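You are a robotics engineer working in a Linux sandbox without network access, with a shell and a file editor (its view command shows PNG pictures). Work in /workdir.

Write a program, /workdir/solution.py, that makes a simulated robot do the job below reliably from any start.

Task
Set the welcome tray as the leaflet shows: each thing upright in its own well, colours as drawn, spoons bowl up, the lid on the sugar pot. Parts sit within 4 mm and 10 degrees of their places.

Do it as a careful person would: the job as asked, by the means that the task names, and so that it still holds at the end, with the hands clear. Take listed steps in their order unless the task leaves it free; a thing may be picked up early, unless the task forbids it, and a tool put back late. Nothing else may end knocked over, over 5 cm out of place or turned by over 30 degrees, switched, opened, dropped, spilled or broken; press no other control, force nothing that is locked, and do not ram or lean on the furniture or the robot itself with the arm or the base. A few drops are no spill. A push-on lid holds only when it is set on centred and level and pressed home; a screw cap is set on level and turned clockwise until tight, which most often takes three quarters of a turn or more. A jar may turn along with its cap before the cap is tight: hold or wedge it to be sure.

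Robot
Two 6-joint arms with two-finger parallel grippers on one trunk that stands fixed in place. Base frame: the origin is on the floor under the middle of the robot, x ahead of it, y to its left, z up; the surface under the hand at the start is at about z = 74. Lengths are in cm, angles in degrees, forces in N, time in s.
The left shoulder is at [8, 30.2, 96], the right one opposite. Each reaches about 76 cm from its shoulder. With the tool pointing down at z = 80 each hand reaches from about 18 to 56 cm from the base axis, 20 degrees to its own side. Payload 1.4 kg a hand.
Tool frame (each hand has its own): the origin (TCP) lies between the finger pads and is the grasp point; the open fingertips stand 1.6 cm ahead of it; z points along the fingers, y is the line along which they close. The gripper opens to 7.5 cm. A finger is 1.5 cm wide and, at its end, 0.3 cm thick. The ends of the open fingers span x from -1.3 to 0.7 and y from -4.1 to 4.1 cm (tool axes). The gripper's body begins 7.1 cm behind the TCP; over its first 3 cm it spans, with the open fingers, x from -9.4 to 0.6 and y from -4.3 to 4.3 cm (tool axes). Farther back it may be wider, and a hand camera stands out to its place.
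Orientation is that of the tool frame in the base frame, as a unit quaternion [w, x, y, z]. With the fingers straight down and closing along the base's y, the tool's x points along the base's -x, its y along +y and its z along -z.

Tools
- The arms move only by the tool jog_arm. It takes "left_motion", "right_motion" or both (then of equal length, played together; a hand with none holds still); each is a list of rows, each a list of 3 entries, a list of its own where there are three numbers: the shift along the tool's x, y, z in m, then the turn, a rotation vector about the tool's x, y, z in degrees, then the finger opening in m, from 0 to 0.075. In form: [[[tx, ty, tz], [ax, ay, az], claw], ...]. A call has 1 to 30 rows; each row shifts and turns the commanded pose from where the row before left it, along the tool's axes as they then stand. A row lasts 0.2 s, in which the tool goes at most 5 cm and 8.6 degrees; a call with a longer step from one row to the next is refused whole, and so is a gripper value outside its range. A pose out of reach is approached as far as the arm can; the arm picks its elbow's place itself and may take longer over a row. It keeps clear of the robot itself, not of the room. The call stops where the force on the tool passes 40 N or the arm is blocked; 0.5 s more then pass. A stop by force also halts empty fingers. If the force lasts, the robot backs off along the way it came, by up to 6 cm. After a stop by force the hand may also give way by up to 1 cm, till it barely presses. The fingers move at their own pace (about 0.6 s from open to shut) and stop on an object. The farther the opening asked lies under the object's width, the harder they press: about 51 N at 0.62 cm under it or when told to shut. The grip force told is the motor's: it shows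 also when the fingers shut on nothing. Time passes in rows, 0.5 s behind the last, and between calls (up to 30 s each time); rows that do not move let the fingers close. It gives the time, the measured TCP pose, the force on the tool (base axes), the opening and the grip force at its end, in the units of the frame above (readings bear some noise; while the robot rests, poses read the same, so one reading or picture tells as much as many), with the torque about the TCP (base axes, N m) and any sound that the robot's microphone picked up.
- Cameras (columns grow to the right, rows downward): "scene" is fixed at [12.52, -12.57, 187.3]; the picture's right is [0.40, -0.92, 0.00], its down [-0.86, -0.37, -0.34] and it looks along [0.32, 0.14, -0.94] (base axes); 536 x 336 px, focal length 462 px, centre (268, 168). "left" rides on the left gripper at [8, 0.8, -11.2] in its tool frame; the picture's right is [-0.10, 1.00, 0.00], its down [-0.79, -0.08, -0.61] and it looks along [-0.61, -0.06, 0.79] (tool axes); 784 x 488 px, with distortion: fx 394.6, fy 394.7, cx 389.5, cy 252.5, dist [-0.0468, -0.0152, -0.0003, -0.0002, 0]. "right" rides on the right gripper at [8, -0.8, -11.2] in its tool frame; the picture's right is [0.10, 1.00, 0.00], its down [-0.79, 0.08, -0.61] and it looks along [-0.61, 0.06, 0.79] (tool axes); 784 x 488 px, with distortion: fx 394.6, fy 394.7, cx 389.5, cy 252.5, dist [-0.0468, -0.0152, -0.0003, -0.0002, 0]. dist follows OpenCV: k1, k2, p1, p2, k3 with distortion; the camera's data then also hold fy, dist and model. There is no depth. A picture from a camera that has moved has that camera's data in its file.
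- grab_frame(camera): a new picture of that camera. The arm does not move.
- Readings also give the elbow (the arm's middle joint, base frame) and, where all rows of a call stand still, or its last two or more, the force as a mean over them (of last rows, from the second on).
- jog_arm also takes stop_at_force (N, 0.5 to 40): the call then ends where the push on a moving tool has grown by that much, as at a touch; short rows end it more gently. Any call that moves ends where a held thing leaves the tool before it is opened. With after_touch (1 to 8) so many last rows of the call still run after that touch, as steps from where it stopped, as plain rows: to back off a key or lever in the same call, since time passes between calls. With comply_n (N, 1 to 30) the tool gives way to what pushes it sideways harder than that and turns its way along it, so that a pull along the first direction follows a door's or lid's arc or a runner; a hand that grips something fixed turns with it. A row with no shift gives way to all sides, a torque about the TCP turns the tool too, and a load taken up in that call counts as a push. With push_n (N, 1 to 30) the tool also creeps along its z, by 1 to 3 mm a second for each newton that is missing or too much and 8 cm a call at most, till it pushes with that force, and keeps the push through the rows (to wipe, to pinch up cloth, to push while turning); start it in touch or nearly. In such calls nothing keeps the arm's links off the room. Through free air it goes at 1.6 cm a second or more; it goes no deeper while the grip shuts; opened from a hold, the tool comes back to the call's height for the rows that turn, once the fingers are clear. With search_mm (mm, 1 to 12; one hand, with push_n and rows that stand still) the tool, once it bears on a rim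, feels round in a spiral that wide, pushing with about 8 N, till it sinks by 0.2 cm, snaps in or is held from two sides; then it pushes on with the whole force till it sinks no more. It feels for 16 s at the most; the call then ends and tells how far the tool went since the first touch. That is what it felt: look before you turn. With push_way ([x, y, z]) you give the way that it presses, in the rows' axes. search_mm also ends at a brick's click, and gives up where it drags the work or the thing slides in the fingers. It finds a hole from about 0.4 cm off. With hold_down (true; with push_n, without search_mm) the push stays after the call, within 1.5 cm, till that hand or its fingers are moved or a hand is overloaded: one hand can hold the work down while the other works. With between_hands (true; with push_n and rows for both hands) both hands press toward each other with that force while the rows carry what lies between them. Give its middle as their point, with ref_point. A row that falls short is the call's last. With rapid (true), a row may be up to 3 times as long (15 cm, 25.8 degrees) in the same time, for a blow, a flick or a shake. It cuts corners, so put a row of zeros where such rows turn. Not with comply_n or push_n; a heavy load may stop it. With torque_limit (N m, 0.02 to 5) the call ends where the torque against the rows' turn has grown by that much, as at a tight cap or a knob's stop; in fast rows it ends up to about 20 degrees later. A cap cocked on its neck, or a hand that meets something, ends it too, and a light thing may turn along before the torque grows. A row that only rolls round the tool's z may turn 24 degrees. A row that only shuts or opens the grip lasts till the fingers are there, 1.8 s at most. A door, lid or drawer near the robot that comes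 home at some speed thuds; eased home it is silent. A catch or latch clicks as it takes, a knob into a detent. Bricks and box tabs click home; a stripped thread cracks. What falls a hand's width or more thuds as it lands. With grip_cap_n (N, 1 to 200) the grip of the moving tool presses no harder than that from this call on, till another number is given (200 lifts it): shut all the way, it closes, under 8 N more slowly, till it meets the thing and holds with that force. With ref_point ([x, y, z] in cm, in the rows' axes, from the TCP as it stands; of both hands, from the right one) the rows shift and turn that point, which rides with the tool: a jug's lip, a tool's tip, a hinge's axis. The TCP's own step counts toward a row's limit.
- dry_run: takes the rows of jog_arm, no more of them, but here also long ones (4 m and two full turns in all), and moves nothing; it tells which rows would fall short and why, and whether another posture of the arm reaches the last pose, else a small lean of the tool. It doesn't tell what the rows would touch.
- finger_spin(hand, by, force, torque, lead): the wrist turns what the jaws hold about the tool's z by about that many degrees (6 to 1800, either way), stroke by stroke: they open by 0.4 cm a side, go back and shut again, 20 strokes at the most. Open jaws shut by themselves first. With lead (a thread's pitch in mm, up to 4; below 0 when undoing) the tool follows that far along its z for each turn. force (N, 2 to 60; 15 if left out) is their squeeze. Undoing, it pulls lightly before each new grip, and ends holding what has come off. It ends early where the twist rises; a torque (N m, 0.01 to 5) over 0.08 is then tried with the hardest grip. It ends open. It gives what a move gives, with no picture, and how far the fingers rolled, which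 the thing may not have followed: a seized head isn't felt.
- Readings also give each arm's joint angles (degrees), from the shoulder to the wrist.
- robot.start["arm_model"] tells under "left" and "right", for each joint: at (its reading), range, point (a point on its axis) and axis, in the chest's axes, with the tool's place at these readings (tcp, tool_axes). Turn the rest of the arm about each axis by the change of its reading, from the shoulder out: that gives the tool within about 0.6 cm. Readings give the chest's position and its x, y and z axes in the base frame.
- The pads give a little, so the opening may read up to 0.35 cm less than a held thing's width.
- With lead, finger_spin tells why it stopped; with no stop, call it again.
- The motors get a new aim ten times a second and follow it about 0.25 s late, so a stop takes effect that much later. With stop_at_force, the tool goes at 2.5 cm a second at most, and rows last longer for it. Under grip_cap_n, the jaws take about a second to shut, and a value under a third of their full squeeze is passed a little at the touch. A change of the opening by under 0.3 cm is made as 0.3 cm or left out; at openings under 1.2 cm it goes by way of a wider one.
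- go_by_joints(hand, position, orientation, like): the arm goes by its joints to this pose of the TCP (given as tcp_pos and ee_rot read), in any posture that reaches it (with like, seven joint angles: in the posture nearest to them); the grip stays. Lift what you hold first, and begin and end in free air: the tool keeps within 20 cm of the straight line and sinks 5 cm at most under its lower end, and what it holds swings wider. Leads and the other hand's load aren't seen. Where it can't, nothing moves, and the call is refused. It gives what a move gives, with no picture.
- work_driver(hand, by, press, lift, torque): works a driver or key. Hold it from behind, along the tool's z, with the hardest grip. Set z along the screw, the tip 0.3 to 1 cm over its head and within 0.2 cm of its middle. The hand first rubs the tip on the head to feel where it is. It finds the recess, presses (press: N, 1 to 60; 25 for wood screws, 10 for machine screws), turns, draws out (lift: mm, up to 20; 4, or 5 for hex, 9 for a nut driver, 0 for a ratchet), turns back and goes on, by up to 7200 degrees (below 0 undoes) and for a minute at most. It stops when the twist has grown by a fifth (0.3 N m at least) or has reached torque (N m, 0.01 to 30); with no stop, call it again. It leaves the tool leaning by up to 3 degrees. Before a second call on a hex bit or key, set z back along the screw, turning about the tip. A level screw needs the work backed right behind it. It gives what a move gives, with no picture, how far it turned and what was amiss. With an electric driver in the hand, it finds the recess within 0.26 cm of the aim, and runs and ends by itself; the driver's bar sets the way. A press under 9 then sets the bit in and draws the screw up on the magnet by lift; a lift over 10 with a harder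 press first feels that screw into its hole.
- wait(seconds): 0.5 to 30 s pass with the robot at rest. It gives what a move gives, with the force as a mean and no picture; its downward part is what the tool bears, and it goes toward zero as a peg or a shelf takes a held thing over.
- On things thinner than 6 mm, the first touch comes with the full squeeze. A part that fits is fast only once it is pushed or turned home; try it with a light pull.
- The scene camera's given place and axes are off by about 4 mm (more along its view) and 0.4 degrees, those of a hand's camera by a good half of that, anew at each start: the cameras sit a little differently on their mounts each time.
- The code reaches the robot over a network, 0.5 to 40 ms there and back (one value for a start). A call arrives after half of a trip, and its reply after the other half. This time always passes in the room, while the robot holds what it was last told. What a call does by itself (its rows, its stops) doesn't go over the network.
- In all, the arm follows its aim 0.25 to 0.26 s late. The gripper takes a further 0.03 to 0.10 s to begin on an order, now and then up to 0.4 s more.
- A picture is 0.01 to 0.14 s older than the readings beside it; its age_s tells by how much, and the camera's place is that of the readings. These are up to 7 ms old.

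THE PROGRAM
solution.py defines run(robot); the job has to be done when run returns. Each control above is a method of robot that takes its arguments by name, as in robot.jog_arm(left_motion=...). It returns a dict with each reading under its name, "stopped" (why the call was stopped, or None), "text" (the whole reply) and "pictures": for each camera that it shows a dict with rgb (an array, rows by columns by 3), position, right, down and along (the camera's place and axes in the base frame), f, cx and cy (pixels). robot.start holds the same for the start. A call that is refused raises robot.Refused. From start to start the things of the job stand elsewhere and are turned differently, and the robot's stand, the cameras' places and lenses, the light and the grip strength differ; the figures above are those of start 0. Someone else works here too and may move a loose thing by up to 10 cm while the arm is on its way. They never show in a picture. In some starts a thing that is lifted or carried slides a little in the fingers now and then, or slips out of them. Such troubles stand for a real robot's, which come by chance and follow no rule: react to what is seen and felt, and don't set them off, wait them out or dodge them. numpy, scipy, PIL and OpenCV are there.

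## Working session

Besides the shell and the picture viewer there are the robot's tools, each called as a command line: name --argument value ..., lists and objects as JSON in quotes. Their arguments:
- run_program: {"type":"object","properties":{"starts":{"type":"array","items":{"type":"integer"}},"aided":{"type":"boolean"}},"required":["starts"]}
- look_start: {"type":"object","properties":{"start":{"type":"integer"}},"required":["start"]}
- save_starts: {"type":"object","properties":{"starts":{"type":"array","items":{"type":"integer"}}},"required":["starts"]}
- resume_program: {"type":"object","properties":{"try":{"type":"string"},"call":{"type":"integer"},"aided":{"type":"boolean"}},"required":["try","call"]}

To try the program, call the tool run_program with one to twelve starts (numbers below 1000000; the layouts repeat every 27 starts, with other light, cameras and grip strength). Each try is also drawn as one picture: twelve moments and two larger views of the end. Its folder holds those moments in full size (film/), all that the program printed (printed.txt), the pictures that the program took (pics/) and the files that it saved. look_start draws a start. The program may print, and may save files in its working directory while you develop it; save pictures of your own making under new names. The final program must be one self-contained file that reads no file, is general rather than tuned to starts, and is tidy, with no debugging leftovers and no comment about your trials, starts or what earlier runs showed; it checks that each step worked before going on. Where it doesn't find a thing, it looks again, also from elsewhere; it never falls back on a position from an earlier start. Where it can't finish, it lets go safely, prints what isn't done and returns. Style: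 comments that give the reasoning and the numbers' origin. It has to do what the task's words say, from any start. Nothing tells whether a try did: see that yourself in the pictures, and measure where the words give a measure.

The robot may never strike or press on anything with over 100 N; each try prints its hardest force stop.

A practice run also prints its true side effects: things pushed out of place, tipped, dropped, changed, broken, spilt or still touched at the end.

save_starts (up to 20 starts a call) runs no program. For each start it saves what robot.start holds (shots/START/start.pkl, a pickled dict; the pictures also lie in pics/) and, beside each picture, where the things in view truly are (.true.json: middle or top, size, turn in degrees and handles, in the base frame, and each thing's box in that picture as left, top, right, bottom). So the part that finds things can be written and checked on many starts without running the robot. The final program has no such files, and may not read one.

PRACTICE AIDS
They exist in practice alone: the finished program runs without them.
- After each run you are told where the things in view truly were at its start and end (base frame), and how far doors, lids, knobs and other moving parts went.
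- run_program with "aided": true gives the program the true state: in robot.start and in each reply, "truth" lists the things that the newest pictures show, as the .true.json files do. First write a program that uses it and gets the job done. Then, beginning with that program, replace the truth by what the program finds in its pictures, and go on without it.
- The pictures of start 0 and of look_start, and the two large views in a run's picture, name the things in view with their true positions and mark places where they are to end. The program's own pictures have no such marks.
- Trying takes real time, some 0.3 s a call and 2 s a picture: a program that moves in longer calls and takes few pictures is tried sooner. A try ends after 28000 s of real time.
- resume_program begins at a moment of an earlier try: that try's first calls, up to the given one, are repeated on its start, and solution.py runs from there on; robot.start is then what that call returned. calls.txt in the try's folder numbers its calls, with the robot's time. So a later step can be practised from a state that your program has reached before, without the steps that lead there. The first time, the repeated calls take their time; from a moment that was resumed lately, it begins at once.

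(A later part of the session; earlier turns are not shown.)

```bash
cd /workdir; cat src/22_colours.py src/25_kinds.py src/30_camera.py
```

```text
# ------------------------------------------------------------------------------------- colours
# Each colour from deep shade to full light, measured in pictures balanced so that the mat is
# MAT_RGB.  After a comma come its shades under glare or where it mirrors the wood.

MAT_RGB = np.array([72.0, 94, 96])
PALETTE = {
    "blue": "031636 09244f 28457b 4061a9 5977bd",
    "green": "0b3107 204d18 43854d 559761 74c67a",
    "yellow": "5d4902 7e5e05 c9a523 e2b646 fed253",
    "red": "550705 7a1b17 b53632 cf4a48 ec8b8c",
    "orange": "9d560d c27628 f38e30 f29745 ffbd72, b27748 d8a488",
    "purple": "3e1c51 733a95 7d43a0 8c4fb2 9f73bc",
    "gold": "393204 6d570e 97741d cc9d31 f7d06c, aa9258 cdc08f",
    "teal": "003030 004848 026666 088c91 29e2f1",
    "white": "2d2d2a 4d4f4c 6d706d 999a9a e0e0dc",
    "sky": "0f3b53 3e7bb1 54a1e5 74b5f5 a4d2ff",
    "celadon": "1f372a 40604a 608468 84a88c b0d6b6, 40604a 505434",
    "sugar": "40604a 608468 6c706c 999a9a e0e0dc",
    "steel": "2e3224 393c2d 494430 735f3a b19c75, 442b0c 725f43 5d5c4f 8a8a84",
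    "red jam": "300202 470607 5f140c 801a16 a03c34 b0a8a0",
    "orange jam": "422002 6a3405 8f4a0a b0600f d08030 b0a8a0",
    "purple jam": "0e040a 1c0614 2b0f28 40183a 60305a b0a8a8",
    "paper": "4a4434 6c644c 948a6c bcb090 e8e0c0",
    "mat": "162725 344849 475d5f 546b6d 708d8f",
    "table": "836f4a a9966d c6ac80 e8c491 ffe6ae",
    "tray": "291402 674526 88603e 9b7150 c09878",
    "dark": "08080a 141416 202024 303036 50505a",
}
COLOURS = list(PALETTE)
GROUNDS = ["mat", "table", "tray", None]        # what lies behind a pixel; None stands for anything
LEVELS = (72, 56, 14)                           # steps of the three colour features in the lookup table
FEATURE_LOW, FEATURE_HIGH = np.array([-2.8, -1.1, 2.0]), np.array([2.8, 1.6, 5.9])


def features(rgb):
    """Red against blue, green against both, and brightness; in logarithms, so that gains add."""
    r, g, b = np.moveaxis(np.log(np.asarray(rgb, np.float32) + 8), -1, 0)
    return np.stack([r - b, g - (r + b) / 2, (r + g + b) / 3], -1)


def squash(f):
    """Maps features to 0..1, with finer steps near grey, where the pale colours crowd."""
    def warp(v):
        return np.concatenate([np.arcsinh(v[..., :2] * np.float32([3, 6])), v[..., 2:]], -1)
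    return (warp(f) - warp(FEATURE_LOW)) / (warp(FEATURE_HIGH) - warp(FEATURE_LOW))


def evidence_table():
    """For each colour, ground and cell of features: from -1, surely not this colour, to +1, surely so."""
    steps = np.linspace(FEATURE_LOW, FEATURE_HIGH, 2000)
    cells = grid(*[np.interp((np.arange(n) + 0.5) / n, squash(steps)[:, k], steps[:, k]) for k, n in enumerate(LEVELS)])
    chroma = cells[:, :2] * (1, 2)
    likely = np.zeros((len(COLOURS), len(cells)))
    for row, text in zip(likely, PALETTE.values()):
        chains = [features([list(bytes.fromhex(code)) for code in chain.split()]) for chain in text.split(",")]
        shades = [[np.interp(t, np.arange(len(chain)), column) for column in chain.T]
                  for chain in chains for t in np.linspace(0, len(chain) - 1, 3 * len(chain) - 2)]
        for a, b, light in shades:
            # Saturation varies more than hue, and dark pixels are grainy.
            strength, heading = np.hypot(a, 2 * b), np.arctan2(2 * b, a)
            grain = 0.035 + 2 / np.exp(light)
            sigmas = np.array([grain + 0.16 * strength, grain + 0.06 * strength])
            off = (chroma - (a, 2 * b)) @ turn(Z, np.degrees(heading))[:2, :2] / sigmas
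            row += (1 + ((off ** 2).sum(1) + ((cells[:, 2] - light) / 0.25) ** 2) / 8) ** -5.5 / sigmas.prod() / len(shades)
    table = np.zeros((len(COLOURS), len(GROUNDS) + 1, len(cells)), np.float32)
    pale = likely[[COLOURS.index(c) for c in ("white", "paper", "table", "dark")]].mean(0)
    for k, own in enumerate(likely):
        # Other things may stand in front of either; those of a like colour don't count against it.
        others = np.median(likely, 0) + 0.3 * likely.mean(0) + 0.003
        for j, ground in enumerate(GROUNDS):
            behind = pale + 0.4 * own if ground is None else likely[COLOURS.index(ground)]
            table[k, j] = np.clip(np.log((own + 0.3 * others) / (behind + others)) / 2.5, -1, 1)
    return table.reshape(len(COLOURS), -1)


EVIDENCE = evidence_table()
CELLS = int(np.prod(LEVELS))
BLANK = len(GROUNDS) * CELLS                    # the code of pixels that tell nothing


# --------------------------------------------------------------------------- the sorts of things

class Kind:
    """The shape and colours of one sort of thing.  Its origin is under its middle, x is its front."""

    def __init__(self, solids, marks=(), rests=(), symmetry=0, lines=()):
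        """`marks` are (colour, test of points) pairs, `rests` the ways to lie beside standing upright.

        `symmetry` is how often it looks the same in a full turn about its z; 0 stands for round.
        `lines` are thin plates whose outlines show on its surface.
        """
        self.solids, self.rests, self.symmetry = solids, [np.eye(4), *rests], symmetry
        self.hull = Solid(np.vstack([s.corners for s in solids]))
        self.height = self.hull.corners[:, 2].max()
        self.middle = np.array([0, 0, self.height / 2])
        self.stands = np.ptp(self.hull.corners[:, 0]) > 1          # a flatter thing falls over
        self.size = np.linalg.norm(self.hull.corners - self.middle, axis=1).max()
        self.outlined = [*solids, *lines]
        self.dotted = symmetry == 2                                # those are the cartons

        # Points on the surface, from a sequence that spreads any number of the first ones evenly.
        faces = np.vstack([s.corners[s.hull.simplices] for s in solids])
        owner = np.concatenate([np.full(len(s.hull.simplices), k) for k, s in enumerate(solids)])
        normals = np.vstack([s.hull.equations[:, :3] for s in solids])
        order = np.lexsort((np.arctan2(normals[:, 1], normals[:, 0]).round(2), normals[:, 2].round(1), owner))
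        faces, owner, normals = faces[order], owner[order], normals[order]
        sides = faces[:, 1:] - faces[:, :1]
        area = np.cumsum(np.linalg.norm(np.cross(sides[:, 0], sides[:, 1]), axis=1)) / 2
        draws = (0.5 + np.arange(SKIN)[:, None] * np.array([0.618034, 0.414214, 0.732051])) % 1
        k, uv = np.searchsorted(area, draws[:, 0] * area[-1]), draws[:, 1:]
        uv = np.where(uv.sum(1, keepdims=True) > 1, 1 - uv, uv)
        self.points = faces[k, 0] + (uv[..., None] * sides[k]).sum(1)
        self.areas = normals[k] * area[-1] / SKIN
        self.colours = np.array([COLOURS.index(s.colour) for s in solids])[owner[k]]
        for colour, test in marks:
            self.colours[test(*self.points.T)] = COLOURS.index(colour)
        self.bare = np.ones((len(SIGHTS), SKIN), bool)        # from which sides no other solid hides a point
        for (j, solid), (row, sight) in itertools.product(enumerate(solids * (len(solids) > 1)), zip(self.bare, SIGHTS)):
            row[owner[k] != j] &= ~solid.hides(np.eye(4), 100 * sight, self.points[owner[k] != j], 0.01)
        corners = self.hull.corners[self.hull.hull.vertices]
        self.bumpers = np.vstack([corners[::1 if len(corners) < 30 else 2], self.points[:120]])


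SKIN = 1200
SIGHTS = np.array([turn(Z, 137.5 * k)[:3, :3] @ (np.sqrt(1 - z * z), 0, z) for k, z in enumerate(np.linspace(-1, 1, 200))])
ON_FACE, ON_SIDE, ON_HEAD = turn(Y, 90), turn(X, 90), turn(X, 180)


def carton(depth, width, height, colour, dot_z, dot_radius):
    """The white dot on both faces tells the top from the bottom."""
    dot = ("white", lambda x, y, z: np.hypot(y, z - dot_z) < dot_radius)
    discs = apply(shift(z=dot_z) @ turn(Y, np.array([90, -90])), rim(dot_radius, depth / 2, "white").corners)
    return Kind([block((-depth / 2, depth / 2), (-width / 2, width / 2), (0, height), colour)], [dot],
                [ON_FACE, ON_SIDE, ON_HEAD], 2, [Solid(disc, "white") for disc in discs])


def jar(colour):
    return Kind([lathe([(1.8, 0), (1.97, 0.2), (1.97, 3.3), (1.8, 3.5)], colour + " jam"),
                 lathe([(2.0, 3.5), (2.0, 4.3), (1.9, 4.4)], colour)], rests=[ON_FACE], lines=[rim(1.9, 4.4, colour)])


def capsule(colour):
    return Kind([lathe([(1.25, 0), (1.42, 0.17), (1.55, 2.88)], colour), lathe([(1.8, 2.88), (1.8, 3.0)], colour)],
                rests=[turn(Y, 84), ON_HEAD])


def rim(radius, height, colour):
    return lathe([(radius, height + 0.03), (radius, height + 0.04)], colour)


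def oval(half_x, half_y, low, high, colour):
    a, b = np.radians(grid(np.arange(0, 360, 30), np.arange(-90, 91, 22.5))).T
    return Solid(np.c_[half_x * np.cos(b) * np.cos(a), half_y * np.cos(b) * np.sin(a),
                       (low + high + (high - low) * np.sin(b)) / 2], colour)


def slab(corners, thickness, colour):
    """A plate with these (x, z) corners."""
    return Solid([(x, side * thickness / 2, z) for x, z in corners for side in (1, -1)], colour)


HANDLE = Kind([slab(corners, 0.55, "white") for corners in (
    [(2.85, 4.3), (2.85, 4.85), (4.4, 4.85), (4.4, 4.3)], [(4.4, 1.8), (4.4, 4.85), (4.95, 4.3), (4.95, 2.35)],
    [(2.85, 1.8), (2.85, 2.35), (4.4, 2.35), (4.4, 1.8)])])
KINDS = {
    **{colour + " tea": carton(2.2, 4.6, 6.4, colour, 4.85, 0.92) for colour in ("blue", "green", "yellow")},
    "shortbread": carton(1.6, 3.0, 7.6, "red", 6.23, 0.6),
    "milk": Kind([lathe([(1.9, 0), (2.1, 0.25), (2.1, 5.9), (1.8, 6.9), (1.3, 7.6)], "white"),
                  lathe([(1.42, 8.05), (1.42, 9.1), (1.35, 9.2)], "sky")], rests=[ON_FACE]),
    "card": Kind([block((-0.1, 0.1), (-4.5, 4.5), (0, 10.5), "paper")], rests=[ON_FACE], symmetry=1,
                 lines=[block((0.13 * side, 0.14 * side), (-4.1, 4.1), (0.4, 10.1), "paper") for side in (1, -1)]),
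    **{colour + " jam": jar(colour) for colour in ("red", "orange", "purple")},
    "pot": Kind([lathe([(2.4, 0), (2.6, 0.2), (2.6, 3.9), (2.5, 4.0)], "celadon")],
                [("sugar", lambda x, y, z: (z > 3.9) & (np.hypot(x, y) < 2.2))], [ON_FACE], lines=[rim(2.2, 4.0, "celadon")]),
    "lid": Kind([lathe([(2.05, 0), (2.05, 0.7)], "celadon"), lathe([(2.6, 0.7), (2.6, 1.0), (0.7, 1.45)], "celadon"),
                 lathe([(0.65, 1.45), (0.65, 2.55), (0.5, 2.7)], "celadon")], rests=[turn(Y, 140)]),
    "spoon": Kind([block((-0.1, 0.1), (-0.4, 0.4), (0, 7.6), "steel"), oval(0.25, 1.1, 7.3, 10.7, "steel")],
                  rests=[ON_FACE], symmetry=1),
    **{colour + " capsule": capsule(colour) for colour in ("gold", "teal")},
    "cup": Kind([lathe([(2.65, 0), (2.85, 0.25), (2.85, 5.7), (2.8, 5.8)], "white"), *HANDLE.solids],
                rests=[turn(X, 90) @ turn(Z, a) for a in (-35, 90, 215)] + [ON_HEAD], symmetry=1, lines=[rim(2.62, 5.8, "white")]),
}


# ----------------------------------------------------------------------------------- pictures

def camera_pose(picture):
    m = np.eye(4)
    m[:3] = np.c_[picture["right"], picture["down"], picture["along"], picture["position"]]
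    return m


class Lens:
    def __init__(self, picture):
        self.focal = np.array([picture["f"], picture.get("fy", picture["f"])])
        self.centre = np.array([picture["cx"], picture["cy"]])
        self.dist = picture.get("dist", np.zeros(5))
        self.shape = picture["rgb"].shape[:2]

    def rays(self, stride):
        """The direction, in the camera's frame, of every so-many-th pixel."""
        v, u = np.mgrid[stride // 2:self.shape[0]:stride, stride // 2:self.shape[1]:stride]
        pixels = np.stack([u, v], -1)
        rays = np.dstack([(pixels - self.centre) / self.focal, np.ones(u.shape)])
        for _ in range(5):
            rays[..., :2] += (pixels - self.project(rays)) / self.focal
        return rays

    def project(self, points):
        """Pixels of points in the camera's frame; those beside or behind it land off the picture."""
        depth = np.maximum(points[..., 2], 0.01)
        x, y = points[..., 0] / depth, points[..., 1] / depth
        k1, k2, p1, p2 = self.dist[:4]
        r2 = np.minimum(x * x + y * y, 2.5)
        gain = 1 + k1 * r2 + k2 * r2 * r2
        bent = np.stack([x * gain + 2 * p1 * x * y + p2 * (r2 + 2 * x * x),
                         y * gain + p1 * (r2 + 2 * y * y) + 2 * p2 * x * y], -1)
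        return np.clip(bent * self.focal + self.centre, -5000, 5000)

    def free_mask(self, mount=None, width=None, margin=4):
        """Pixels clear of the picture's border, of the hand's body and, given their opening, of the fingers."""
        free = np.zeros(self.shape, np.uint8)
        free[1:-1, 1:-1] = 1
        if mount is not None:
            back = inv(mount)
            for corners in finger_pieces(width) if width is not None else ():
                cv2.fillConvexPoly(free, cv2.convexHull(self.project(apply(back, corners)).astype(np.int32)), 0)
            free[int(self.project(apply(back, np.array([FINGER_FRONT, 0, -5.0])))[1]):] = 0
        return cv2.erode(free, np.ones((2 * margin + 1,) * 2, np.uint8)) > 0


def lookup(image, pixels):
    """The image's values at the nearest pixels; its border stands for all that lies outside."""
    u = np.clip(np.rint(pixels[..., 0]), 0, image.shape[1] - 1).astype(int)
    v = np.clip(np.rint(pixels[..., 1]), 0, image.shape[0] - 1).astype(int)
    return image[v, u]


def sample(image, pixels):
    """The image's values, interpolated, on a two-dimensional array of pixel positions."""
    return cv2.remap(image, pixels.astype(np.float32), None, cv2.INTER_LINEAR, borderMode=cv2.BORDER_REPLICATE)


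class View:
    """A picture with the pose of its camera."""

    def __init__(self, picture, pose):
        self.lens = Lens(picture)
        self.rgb = picture["rgb"]
        self.free = self.lens.free_mask()       # the pixels that are not taken up by the robot
        self.with_fingers = self.free           # the same and those that show its fingers
        self.pose = pose
        self.codes = None

    @property
    def eye(self):
        return self.pose[:3, 3]

    def project(self, points):
        return self.lens.project((points - self.eye) @ self.pose[:3, :3])

    def sees(self, points, blockers=()):
        """Which points are in the picture and behind none of the (solid, pose, margin) blockers."""
        seen = lookup(self.free, self.project(points))
        for solid, pose, grow in blockers:
            if seen.any():
                seen[seen] = ~solid.hides(pose, self.eye, points[seen], grow)
        return seen

    def classify(self, mat_rgb):
        """Codes each pixel by its colour and the ground behind it.

        The colours are balanced on the mat; `mat_rgb` is how that looked in the camera's last
        picture, and how it looks now is given back.
        """
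        rays = self.lens.rays(4) @ self.pose[:3, :3].T
        ground = np.full(rays.shape[:2], 3, np.uint8)
        for label, area, z in ((1, TABLE, TABLE_Z), (0, MAT, MAT_Z), (1, RACK, RACK_Z), (2, TRAY, MAT_Z), (2, TRAY, TRAY_Z)):
            ground[inside(self.eye + rays * (self.eye[2] - z) / np.maximum(-rays[..., 2:], 0.01), area)] = label
        seen = self.rgb[2::4, 2::4][(ground == 0) & self.free[2::4, 2::4]]
        if mat_rgb is not None:
            seen = seen[abs(features(seen) - features(mat_rgb)).max(1) < 0.5]
        if len(seen) > 600 or mat_rgb is None:
            mat_rgb = np.median(seen, 0) if len(seen) else MAT_RGB
        # A bright mat may be its sheen as well as the exposure, so brightness is only half evened out.
        balance = ((features(MAT_RGB) - features(mat_rgb)) * (1, 1, 0.5)).astype(np.float32)
        steps = squash(features(cv2.GaussianBlur(self.rgb, (3, 3), 0)) + balance) * LEVELS
        cell = np.ravel_multi_index(tuple(np.moveaxis(steps.astype(int), -1, 0)), LEVELS, mode="clip")
        ground = cv2.resize(ground, self.rgb.shape[1::-1], interpolation=cv2.INTER_NEAREST).astype(np.int32)
        self.codes = (ground * CELLS + cell).astype(np.int32)
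        return mat_rgb

    def beside(self, bodies):
        """Which pixels show none of these convex bodies, given as (corners, margin)."""
        mask = np.ones(self.lens.shape, np.uint8)
        for corners, grow in bodies:
            corners = (corners - self.eye) @ self.pose[:3, :3]
            if corners[:, 2].min() > 1:
                hull = cv2.convexHull(self.lens.project(corners).astype(np.int32))
                cv2.fillConvexPoly(mask, hull, 0)
                cv2.polylines(mask, [hull], True, 0, 1 + int(max(grow, 0) * 2 * self.lens.focal[0] / corners[:, 2].mean()))
        return mask > 0

    def past_plate(self, base):
        """Which pixels don't show the robot's foot plate, which reaches behind the camera."""
        rays = self.lens.rays(4) @ self.pose[:3, :3].T
        hidden = PLATE.hides(base, self.eye, self.eye + 100 * rays.reshape(-1, 3), 0.8).reshape(rays.shape[:2])
        return cv2.resize(hidden.astype(np.uint8), self.lens.shape[::-1], interpolation=cv2.INTER_NEAREST) == 0

    def without(self, blockers):
        """A copy in which the pixels that show the robot or these (solid, pose, margin) blockers tell no colour."""
        masked = copy.copy(self)
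        clear = self.beside((apply(pose, solid.corners), grow) for solid, pose, grow in blockers)
        masked.codes = np.where(self.free & clear, self.codes, np.int32(BLANK))
        return masked

    def evidence(self, colours, pixels):
        return EVIDENCE[colours, lookup(self.codes, pixels)]

    def edges(self, points, along, outward, span, strength):
        """Looks for an edge within `span` pixels across each point of an outline.

        strength(change, spots) rates the relative change of colour, going inward, at each spot.
        Gives each edge's pixel, its direction across, and a weight that is 0 where there is none.
        """
        pixels = self.project(points)
        tangent = unit(self.project(points + 0.01 * along) - pixels)
        across = np.c_[-tangent[:, 1], tangent[:, 0]]
        across *= np.sign(((self.project(points + 0.01 * outward) - pixels) * across).sum(1))[:, None]
        pitch = 0.5 if span < 8 else 1.0
        steps = np.arange(-span - 2 * pitch, span + 2.1 * pitch, pitch)
        spots = pixels[:, None] + steps[:, None] * across[:, None]
        colour = sum(sample(self.rgb, spots + k * tangent[:, None]).astype(np.float32) for k in (-1.5, 0, 1.5)) / 3
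        # 10 grey levels keep the grain of dark parts from counting as a large relative change.
        change = (colour[:, :-2] - colour[:, 2:]) / (2 * pitch) / (colour.mean(1, keepdims=True) + 10)
        rating, steps = strength(change, spots[:, 1:-1], across), steps[1:-1]
        rating = rating * lookup(self.free, spots[:, 1:-1])
        peak = (rating[:, 1:-1] >= rating[:, :-2]) & (rating[:, 1:-1] >= rating[:, 2:])
        k = np.argmax(rating[:, 1:-1] * peak * np.exp(-0.5 * (steps[1:-1] / span) ** 2), 1) + 1
        rows = np.arange(len(k))
        before, best, after = rating[rows, k - 1], rating[rows, k], rating[rows, k + 1]
        offset = steps[k] + pitch * np.clip(0.5 * (before - after) / np.minimum(before - 2 * best + after, -1e-6), -1, 1)
        weight = np.clip((best - 0.025) / 0.08, 0, 1) * peak[rows, k - 1]
        return pixels + offset[:, None] * across, across, weight

    def linearise(self, points, centre, found, across):
        """How far the points project from the edges found, and how that changes if they move together."""
        pixels = self.project(points)
        slope = np.stack([((self.project(points + 0.001 * axis) - pixels) * across).sum(1) for axis in (X, Y, Z)], 1) * 1000
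        return ((pixels - found) * across).sum(1), np.c_[slope, np.cross(points - centre, slope) * np.radians(1)]


def robust(miss, weight, span):
    """Weights (1 / pixel squared) that fade for edges far off.

    Neighbouring points err together, so each counts as a third of a measurement.
    """
    sigma = max(span / 3.5, 0.6)
    return weight / (1 + (miss / sigma) ** 2) ** 2 / sigma ** 2 / 3


def narrowing(span):
    """Search widths, in pixels, from a first one down to the finest."""
    spans = [span]
    while spans[-1] > 3:
        spans.append(spans[-1] * 0.72)
    return spans + [2.5]


def align(view, guess, doubt, blockers, tries=1):
    """Sets the view's pose so that the furniture's edges fit its picture.

    `guess` and its covariance `doubt` are what was known before.  With several tries the fit also
    starts from poses scattered accordingly.  Gives the information matrix of the picture alone and
    how many edge points fit, as a count and as a share of those in sight.
    """
    view.pose = guess
    points, outward, change, when = np.split(LANDMARKS, [3, 6, 9], axis=1)
    facing = np.sign(((view.eye - points) * outward).sum(1))
    keep = (when[:, 0] == 0) | (when[:, 0] == facing)
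    for solid, pose, grow in blockers:
        keep[keep] = ~solid.hides(pose, view.eye, points[keep], grow)
    points, outward, change = points[keep], outward[keep], change[keep]
    firm = inv(doubt)
    wobble = np.sqrt(np.trace(doubt[:3, :3])) / 25 + np.radians(np.sqrt(np.trace(doubt[3:, 3:])))
    first_span = np.clip(1.5 * view.lens.focal[0] * wobble, 5, 20)
    scatter = np.random.default_rng(0).multivariate_normal(np.zeros(6), doubt, tries)
    scatter[0] = 0
    best = (0, 0.0, guess, np.zeros((6, 6)))
    for step in scatter:
        view.pose = nudge(guess, step)
        for span in narrowing(first_span):
            i = view.sees(points)
            if i.sum() < 12:
                break
            found, across, weight = view.edges(points[i], np.cross(Z, outward[i]), outward[i], span,
                                               lambda c, *_: (c * change[i, None]).sum(-1))
            miss, slope = view.linearise(points[i], view.eye, found, across)
            w = robust(miss, weight, span)
            information = slope.T * w @ slope
            pull = slope.T * w @ miss - firm @ between(guess, view.pose)
            view.pose = nudge(view.pose, np.linalg.solve(information + firm, pull))
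        else:
            fits = (abs(miss) < 1) & (weight > 0.1)
            if fits.sum() > best[0]:
                best = (fits.sum(), fits.mean(), view.pose, information)
    view.pose = best[2]
    return best[3], best[0], best[1]


def find_tray(picture):
    """The base frame's pose in the tray's frame, from the scene camera; None if the tray is hidden."""
    view = View(picture, camera_pose(picture))
    # Seen from above at one pixel a centimetre, the mat is bluish, the tray and the table reddish.
    xs, ys = np.arange(-5.0, 100), np.arange(-100.0, 100)
    pixels = view.project(grid(xs, ys, [MAT_Z + 1])).reshape(len(xs), len(ys), 2)
    colour = sample(view.rgb, pixels).astype(np.float32)
    redness = np.clip((colour[..., 0] - colour[..., 2]) / (colour[..., 0] + colour[..., 2] + 30), -0.15, 0.15)
    plan = grid(np.arange(-25.0, 16), np.arange(-48.0, 49))
    pattern = np.where(inside(plan, MAT) & ~inside(plan, TRAY) & ~inside(plan, RACK), -1, 1).reshape(41, 97)
    match = cv2.matchTemplate(redness * lookup(view.free, pixels), (pattern - pattern.mean()).astype(np.float32), cv2.TM_CCORR)
    i, j = np.unravel_index(match.argmax(), match.shape)
    base = shift(-25 - xs[i], -48 - ys[j])
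    guess = base @ camera_pose(picture)
    # The camera is off by 0.4 cm and 0.4 degrees; the tray's place and heading are still rough.
    carry = lever(guess[:3, 3] - (0, 0, TRAY_Z))
    rough = carry @ spread((1.5, 1.5, 0.01), (0.01, 0.01, 2)) @ carry.T
    doubt = rough + spread(0.4, 0.4)
    _, count, _ = align(view, guess, doubt, [(solid, np.eye(4), -0.1) for solid in FURNITURE], tries=30)
    if count < 150:
        return None
    step = inv(carry) @ rough @ inv(doubt) @ between(guess, view.pose)
    return shift(step[0], step[1]) @ turn(Z, step[5]) @ base
```

```bash
cd /workdir; cat src/60_job.py | head -400
```

```text
# ------------------------------------------------------------------------------------- the job

PRESS = 0.5             # how far the aim leads when setting down: about 2.5 N
PINCH = 9.0             # N; a grip so light that the card can turn into line with it


class Job:
    def __init__(self, robot):
        self.robot, self.rng = robot, np.random.default_rng(0)
        # Till the tray is found, it is taken to stand in the middle of where it may.
        self.arms = [Arm(robot, name, shift(-48, 12)) for name in ("right", "left")]
        self.arms[0].other, self.arms[1].other = self.arms[::-1]
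        self.things = []
        self.amiss = None                   # where something went wrong, till that place has been looked over

    # ---- what is known

    @property
    def missing(self):
        names = [sort_of(step) for step in STEPS]
        for thing in self.things:
            names.remove(thing.name)
        return names

    @property
    def undone(self):
        return [step for step in STEPS if not self.placed(step)]

    def placed(self, step):
        """The thing that fulfils a step.  A cup's well is round, so its handle needs a check of its own."""
        return next((t for t in self.things if t.seat == step and (t.name != "cup" or angle_between(t.pose[:3, 0], -X) < 6)), None)

    def at_rest(self, *without):
        return [t for t in self.things if t not in without and all(t is not arm.load for arm in self.arms)]

    def blockers(self, *without):
        return FIXED + [b for thing in self.at_rest(*without) for b in thing.blockers()]

    def room(self, *without, blind=False):
        """What the hands must keep clear of.  `blind` allows for the tallest thing at any spot."""
        prisms = [prism(*PLATFORM[:2], PLATFORM[2] + 1.5, self.arms[0].base), prism(*MAT, MAT_Z), prism(*TRAY, TRAY_Z),
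                  prism(*RACK, RACK_Z), prism(*CLOTHS)]
        prisms += [p for thing in self.at_rest(*without) for p in thing.prisms()]
        return Obstacles(prisms + [prism(*TABLE, 87.0)] * blind)

    def lose(self, thing):
        self.things.remove(thing)
        self.amiss = thing.centre

    # ---- travelling

    def go(self, arm, joints, room):
        path = route(arm, arm.joints, joints, room, arm.balls())
        if path is None or not arm.allows(path):
            return False
        arm.follow(path)
        return True

    def park(self, arm):
        """Off to the arm's own side, out of the other's way and of the pictures; if the other bars the way, it goes first."""
        for mover, column in itertools.product((arm, arm.other, arm), ([50, 27, 27, 80, 0, 0], [60, 32, 30, 70, 0, 0])):
            if not (arm.parked or mover.parked):
                joints = from_column(column) * (SIDE[mover.name], 1, 1, 1, 1, 1)
                mover.parked = self.go(mover, joints, self.room(blind=bool(self.missing)))
        if not arm.parked:
            raise Trouble(f"the {arm.name} arm finds no way to its side")

    # ---- looking

    def perches(self, arm, count):
        """Random postures high over everything, and the camera's poses in them."""
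        column = self.rng.uniform([-85, 14, 14, 55, -40, -112], [35, 51, 36, 120, 40, 112], (4 * count, 6))
        joints = from_column(column * (SIDE[arm.name], 1, 1, 1, 1, 1))
        joints = joints[arm.slack(joints) > 3]
        joints = joints[self.room(blind=True).clearance(arm.pose_at(joints), hand_balls(FULLY_OPEN)[::3]) > 1.9][:count]
        return joints, arm.pose_at(joints) @ arm.mount

    def outlooks(self, arm, points):
        """Postures to look from, their cameras' places, and how well each shows each point."""
        joints, cameras = self.perches(arm, 1200)
        rays = points - cameras[:, None, :3, 3]
        free = arm.lens.free_mask(arm.mount, FULLY_OPEN, margin=22)
        quality = lookup(free, arm.lens.project(rays @ cameras[:, :3, :3])).astype(float)
        # Far and flat views count for less, and those over the platform's edge for nothing.
        quality *= np.minimum(36 / np.linalg.norm(rays, axis=-1), 1) ** 2 * np.clip((62 - angle_between(rays, -Z)) / 22, 0, 1)
        crossing = apply(inv(arm.base), points + rays / rays[..., 2:] * (PLATFORM[2] - points[:, 2:]))
        return joints, cameras[:, :3, 3], quality * (crossing[..., 0] > PLATFORM[0][1] + 1)

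    def perch(self, arm, joints, merit):
        """Goes to the posture of most merit that can be reached; gives its number, or None."""
        arm.opening = FULLY_OPEN
        return next((k for k in np.argsort(-merit)[:40] if merit[k] > 0 and self.go(arm, joints[k], self.room(blind=True))), None)

    def look_from(self, arm, joints, merit):
        k = self.perch(arm, joints, merit)
        if k is None:
            raise Trouble(f"the {arm.name} arm finds no way to look")
        return k, arm.look(self.blockers())

    def calibrate(self, arm):
        """Views of the whole tray from very different postures bring out the joints' errors."""
        joints, _, quality = self.outlooks(arm, grid(np.arange(-10.0, 11, 2.5), np.arange(-17.5, 18, 2.5), [TRAY_Z]))
        shows, views = quality.mean(1), []
        apart = np.full(len(joints), 150.0)
        while arm.calibration.sightings < 4:
            if len(views) == 12:
                raise Trouble(f"the {arm.name} camera does not make out the tray")
            k, view = self.look_from(arm, joints, shows ** 2 * apart)
            apart = np.minimum(apart, np.linalg.norm((joints - joints[k]) * (1, 1, 1, 1, 1.5, 0.5), axis=1))
            views.append(view)
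        return views

    def cover(self, arm, points, need, most):
        """Looks till each point has been seen as often as `need` says, which it counts down."""
        joints, eyes, quality = self.outlooks(arm, points)
        views = []
        while len(views) < most:
            gain = np.minimum(quality, need).sum(1)
            if gain.max() < 0.012 * len(points):
                break
            self.park(arm.other)
            k, view = self.look_from(arm, joints, gain / (1 + abs(joints - arm.joints).max(1) / 400))
            need -= np.minimum(quality[k], need)
            quality *= np.clip(np.linalg.norm(eyes - eyes[k], axis=1) / 12, 0, 1)[:, None]
            views.append(view)
        return views

    def watch(self, centre, radius, most):
        """Views of a round part of the table from several sides; the nearer arm takes the first ones."""
        points = grid(*[np.arange(low, high, 2.5) for low, high in TABLE], [TRAY_Z])
        distance = np.linalg.norm(points[:, :2] - centre[:2], axis=1)
        points = points[distance < distance.min() + radius]
        need, views = np.full(len(points), 2.5), []
        for arm in sorted(self.arms, key=lambda a: np.linalg.norm(a.calibration.foot[:2, 3] - centre[:2])):
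            if need.mean() > 0.6:
                views += self.cover(arm, points, need, most)
        return views

    def locate_tray(self):
        """Finds the tray in the scene camera's picture; if need be with the arms out of the way."""
        picture = self.robot.start["pictures"]["scene"]
        for _ in range(3):
            base = find_tray(picture)
            if base is not None:
                for arm in self.arms:
                    arm.calibration = Calibration(base @ arm.foot_in_base)
                return
            for arm in self.arms:
                self.park(arm)
            picture = self.robot.grab_frame(camera="scene")["pictures"]["scene"]
        raise Trouble("the tray is not in sight")

    def survey(self):
        """Calibrates both arms and finds all the things."""
        points = grid(*[np.arange(low, high, 3) for low, high in TABLE], [TRAY_Z])
        points = points[~inside(points, TRAY, -1) & (points[:, 0] < MAT[0][1] + 1)]
        views = []
        for arm in self.arms:
            self.park(arm.other)
            own = points[points[:, 1] * SIDE[arm.name] > -3]
            new = self.calibrate(arm) + self.cover(arm, own, np.full(len(own), 2.0), 9)
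            arm.find_fingers(new)
            for view in new:
                arm.realign(view, self.blockers())
            views += new
        self.things = [Thing(sort_of(slot), SEATS[slot][0], slot) for slot in SLOTS]
        for thing in self.at_rest():
            self.confirm(thing, views)
        self.things += find_things(self.missing, views, self.things, self.rng)
        if self.missing:
            self.search()

    def search(self):
        """Looks over the place where something went wrong, and then everywhere if things are still missing."""
        areas = [(self.amiss, 15, 4)] * (self.amiss is not None) + [(np.zeros(2), 100, 9)]
        views = []
        for area in areas:
            views += self.watch(*area)
            for thing in self.at_rest():
                self.confirm(thing, views)
            # The lid on the pot and the thin things in their slots don't stand out by their colours.
            for seat, (pose, _) in SEATS.items():
                name = sort_of(seat)
                vacant = name in self.missing and all(thing.seat != seat for thing in self.things)
                if vacant and (self.placed("pot") if name == "lid" else not KINDS[name].stands):
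                    seen = self.sighting(Thing(name, pose), views)
                    if seen and seen.share > PLAIN:
                        self.things.append(seen)
            self.things += find_things(self.missing, views, self.things, self.rng)
            self.amiss = None
            if not self.missing:
                return

    def sighting(self, thing, views):
        """The thing as the views show it near its known pose; None if they don't show that place."""
        under = self.placed("pot") if thing.name == "lid" and inside(thing.centre, TRAY) else None
        others = [b for other in self.at_rest(thing, under) if np.linalg.norm(other.centre - thing.centre) < 25 for b in other.blockers()]
        views = best_views([view.without(others) for view in views], thing.centre, 0.7 * thing.kind.size, 4, 0.45)
        blockers = self.blockers(thing)
        if not views:
            return None
        seen = reconsider(examine(thing.name, thing.pose, views, blockers, 0.7, known=True), views, blockers)
        # The open pot's rim passes for the lid's outline, but its sugar not for the lid's colour.
        if under and seen.colour < 0.35:
            seen.share = seen.evidence = 0
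        return seen

    def confirm(self, thing, views):
        """Measures a thing anew.  True if it is there, False if it is gone, None if the views can't tell."""
        # The lid hides most of the pot, and vouches for it.
        if thing.seat == "pot" and self.placed("lid") or not (seen := self.sighting(thing, views)):
            return None
        # Glossy things mirror their surroundings, so a good outline is enough; a fair one needs the colours too.
        if seen.share + max(seen.colour, seen.colour / 4) > 0.6 and seen.share > 0.3:
            thing.pose, thing.seat = seen.pose, seen.seat
            return True
        if seen.share + seen.colour < (0.35 if thing.kind.stands or not thing.seat else 0.1) and seen.shown > 0.3 * thing.kind.size ** 2:
            self.lose(thing)
            return False
        return None

    def review(self, thing, views):
        """Whether a thing is seen where the hand is going; raises Trouble if it or a neighbour is gone."""
        near = [other for other in self.at_rest(thing) if not other.seat and np.linalg.norm(other.centre - thing.centre) < 12]
        found = {other: self.confirm(other, views) for other in [thing] + near}
        for other, there in found.items():
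            if there is False:
                raise Trouble(f"the {other.name} is not where it was")
        return found[thing]

    def call_witness(self, arm):
        """Brings the other arm's camera to where it sees the held thing from a second side, if it can.

        The hand's own camera rides with the thing, so it tells little about its distance and its swivel.
        """
        other = arm.other
        other.opening = FULLY_OPEN
        points = apply(arm.tool @ arm.hold, arm.load.kind.points[:30])
        centre = points.mean(0)
        joints, cameras = self.perches(other, 6000)
        free = other.lens.free_mask(other.mount, FULLY_OPEN, margin=15)

        def framed(spots):
            return lookup(free, other.lens.project((spots - cameras[:, None, :3, 3]) @ cameras[:, :3, :3])).mean(1)

        # The thing has to be in the picture now and once it is down, and so should be some landmarks.
        rays = centre - cameras[:, :3, 3]
        parallax = np.linalg.norm(np.cross(unit(rays), unit(centre - (arm.tool @ arm.mount)[:3, 3])), axis=1)
        area = np.maximum(-unit(rays) @ (arm.tool @ arm.hold)[:3, :3] @ arm.load.kind.areas.T, 0).sum(1)
        merit = (framed(np.r_[points, points - 4.5 * Z]) ** 8 * np.clip(framed(LANDMARKS[::20, :3]), 0.05, 0.3) * area
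                 * (parallax / np.maximum(np.linalg.norm(rays, axis=1), 25)) ** 2)
        merit[np.argsort(-merit)[500:]] = 0
        # The working arm needs room to rise, too.
        work = np.array([arm.raised(arm.joints, height) for height in (-5, 0, 4, 8)])
        busy, likely = np.vstack([arm.bulk(q) for q in work[1::2]]), np.nonzero(merit)[0]
        blockers = [(PLATE, arm.base, 0.8)] + arm.fingers() + [b for b in self.blockers() if np.linalg.norm(b[1][:2, 3] - centre[:2]) < 14]
        for k, gap in zip(likely, other.apart(joints[likely], work)):
            eye = cameras[k, :3, 3]
            hidden = (np.linalg.norm(np.cross(busy[:, None, :3] - eye, unit(points - eye)), axis=-1) < busy[:, 3:]).any(0)
            for solid, pose, grow in blockers if gap > 3 else ():
                hidden |= solid.hides(pose, eye, points, grow)
            merit[k] *= (gap > 3) * max(0.8 - hidden.mean(), 0) ** 2
        self.perch(other, joints, merit)

    def look_on(self):
        """Views by the arms that are at work."""
        return [arm.look(self.blockers()) for arm in self.arms if not arm.parked]

    def view_load(self, arm):
        """Views in which the fingers are not masked out, and all that may hide the thing between them."""
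        views = [view.without([]) for view in self.look_on()]
        for view in views:
            view.free = view.with_fingers
        return views, self.blockers() + arm.fingers() + arm.other.fingers()

    def check_load(self, arm, bumped=False):
        """Looks, and measures how the thing lies between the fingers; gives whether it has slid.

        A thing that has `bumped` on a rim has likely swivelled, so less evidence is asked for that.
        """
        views, blockers = self.view_load(arm)
        thing, tool, before = arm.load, arm.tool, arm.hold
        axes = np.kron(np.eye(2), tool[:3, :3])

        def fit(hold, slide, swivel):
            """The pads fix the thing across them; it may slide between them and swivel about their axis."""
            carry = lever(apply(tool @ hold, thing.kind.middle) - apply(tool, PAD)) @ axes
            doubt = carry @ spread((slide, 0.05, slide), (1, swivel, 1)) @ carry.T
            pose, _, share = fit_outline(thing.kind, tool @ hold, doubt, views, blockers, 0.5)
            return share, inv(tool) @ pose

        def slid(slides, swivels, hinge=0):
            x, z, swivel = grid(slides, slides, swivels).T
            return shift(PAD[0] + x, 0, PAD[2] + z) @ turn(X, hinge) @ turn(Y, swivel) @ shift(*-PAD) @ before

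        def bordered(holds):
            pinched = (holds @ shift(z=10.5))[:, 2, 3] < FINGER[0, 0] + 0.1
            return holds[np.argmax(pinched * border_contrast(tool @ holds, views[arm is self.arms[0]]))]

        # The outline is easily mistaken for an edge inside it, such as that of a bright top.
        if thing.name == "card" and len(views) > 1:
            # A card that is pinched by its very top may hinge there, but that needs good evidence.
            fits = [fit(bordered(slid(np.arange(-1.2, 1.3, 0.15), np.arange(-10, 11), hinge)), 0.1, 1.5) for hinge in range(-4, 5, 2)]
            thing.share, hold = max(fits, key=lambda result: result[0] - abs(result[1][1, 3]) / 4)
        else:
            starts = [before @ shift(z=up) for up in (0, 0.4, -0.4)] + list(slid([0], [-18, -9, 9, 18])) * bumped
            fits = [fit(start, *((0.2, 3) if len(views) > 1 else (0.04, 0.5))) for start in starts]
            handicaps = [0, 0.15, 0.15] + [0.05 if len(views) > 1 else 0.2] * 4
            thing.share, hold = fits[np.argmax([share - handicap for (share, _), handicap in zip(fits, handicaps)])]
        if thing.share < 0.8:
            holds = slid(np.arange(-1.5, 1.6, 0.5), np.arange(-42, 43, 7))
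            likeliest = holds[np.argsort(-support(thing.kind, tool @ holds, views, 200)[0])[:4]]
            # A capsule may also have been mistaken end for end.
            flipped = [end_for_end(thing.kind, before)] * ("capsule" in thing.name)
            share, other = max((fit(start, 0.4, 6) for start in [before, *likeliest, *flipped]), key=lambda result: result[0])
            if share > max(thing.share + 0.3 / len(views), 0.5):
                thing.share, hold = share, other
        if thing.kind.dotted and (dots := dot_contrast(thing.kind, tool @ hold, views, blockers)) < 0.5:
            share, other = fit(end_for_end(thing.kind, hold), 0.3, 3)
            if dot_contrast(thing.kind, tool @ other, views, blockers) > max(dots + 0.6, 0.3):
                thing.share, hold = share, other
        if thing.share > 0.3:
            arm.hold = hold
        thing.pose = tool @ arm.hold
        change = between(shift(*-PAD) @ before, shift(*-PAD) @ arm.hold)
        return np.linalg.norm(change[:3]) > 0.7 or np.linalg.norm(change[3:]) > 6

    # ---- handling

    def plans(self, step, tried):
        """Plans for a step, the cheapest first; after them plans that clear a neighbour out of the way."""
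        goal = SEATS[step][0].copy()
        if step == "lid":
            goal[:2, 3] = (goal[:2, 3] + self.placed("pot").pose[:2, 3]) / 2
        things = [t for t in self.things if t.name == sort_of(step) and not (t.seat in STEPS and t.seat != step)]
        in_the_well = [t for t in self.at_rest(self.placed("pot")) if np.linalg.norm(t.centre[:2] - goal[:2, 3]) < 3 and t.seat in (None, step)]
        if any(t in things for t in in_the_well):
            things = [t for t in things if t in in_the_well]
        elif in_the_well:
            yield self.clearing(in_the_well[0], in_the_well[0], tried)
        yield from sorted((Plan(t, [goal], step, self.arms, self.room(t), tried) for t in things), key=lambda plan: plan.cost)
        for thing in things:
            near = sorted((t for t in self.at_rest(thing) if t.kind.stands and np.linalg.norm(t.centre - thing.centre) < 14),
                          key=lambda t: np.linalg.norm(t.centre - thing.centre) + 6 * bool(t.seat))[:5]
            for group in [[other] for other in near] + [near]:
                if np.isfinite(Plan(thing, [goal], step, self.arms, self.room(thing, *group), tried).cost):
                    yield from (self.clearing(other, thing, tried) for other in group)

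    def clearing(self, other, thing, tried):
        """A plan that stands another thing well away from one that it hinders."""
        spots = [pose for pose in resting_places(other, self.room()) if pose[2, 2] > 0.9 and np.linalg.norm(pose[:3, 3] - thing.centre) > 13]
        return Plan(other, spots[:40], None, self.arms, self.room(other), tried)

    def first_move(self, plan):
        """The rows of the plan's best first move whose ends the arm is really allowed to reach, if any."""
        for _ in range(25):
            if not np.isfinite(plan.cost):
                break
            take, leave = plan.first_move()
            arm = self.arms[take["arm"]]
            self.park(arm.other)
            for row in (take, leave):
                over = arm.raised(row["joints"], 6)
                path = route(arm, arm.joints, over, plan.room, hand_balls(plan.grips["span"][take["grip"]] + TAKE))
                if path is None or not arm.allows(np.vstack([path, np.linspace(over, row["joints"], 4)])):
                    plan.forbid(row)
                    break
            else:
                return take, leave
        return None

    def widest(self, tool, thing, least):
        """An opening for the fingers round a thing: up to 1 cm more than the least, where there is room."""
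        openings = np.minimum(least + np.array([0, 0.35, 0.7, 1.0]), FULLY_OPEN)
        gaps = self.room(thing).clearance(np.array([tool] * 4), hand_balls(openings))
        return openings[gaps >= np.minimum((openings - least) / 2 + 0.4, gaps[0])].max()

    def approach(self, arm, thing, pose, grip):
        """Brings the open hand over a thing, measuring it on the way; gives the tool's pose for the grip."""
        tool, before = pose @ grip["tool"], thing.pose
        arm.opening = self.widest(tool, thing, grip["span"] + TAKE)
        clear = headroom(tool, thing, 0.9)
        # The first look is from above the tallest thing, in case one has been moved here.
        views = []
        for height in (max(MAT_Z + 9 - tool[2, 3], clear) + 3, clear):
            if not self.go(arm, arm.raised(arm.solve(tool), height), self.room()):
                raise Trouble(f"no way to the {thing.name}")
            views.append(arm.look(self.blockers()))
            # From here the card is seen edge-on and a cup's handle hardly at all; once seated they are known better.
            if thing.name in ("card", "cup") and thing.seat:
                continue
            seen = self.review(thing, views)
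            tool = thing.pose @ inv(before) @ pose @ grip["tool"]
            gap = self.room(thing).clearance(tool[None], hand_balls(grip["span"] + TAKE))[0]
            if arm.slack(arm.solve(tool)) < 0 or gap < 0.02 or np.linalg.norm(between(before, thing.pose)[3:]) > 15:
                raise Trouble(f"the {thing.name} needs another grip")
            if not (seen or thing.seat or thing.doubted or height > clear):
                thing.doubted = True
```

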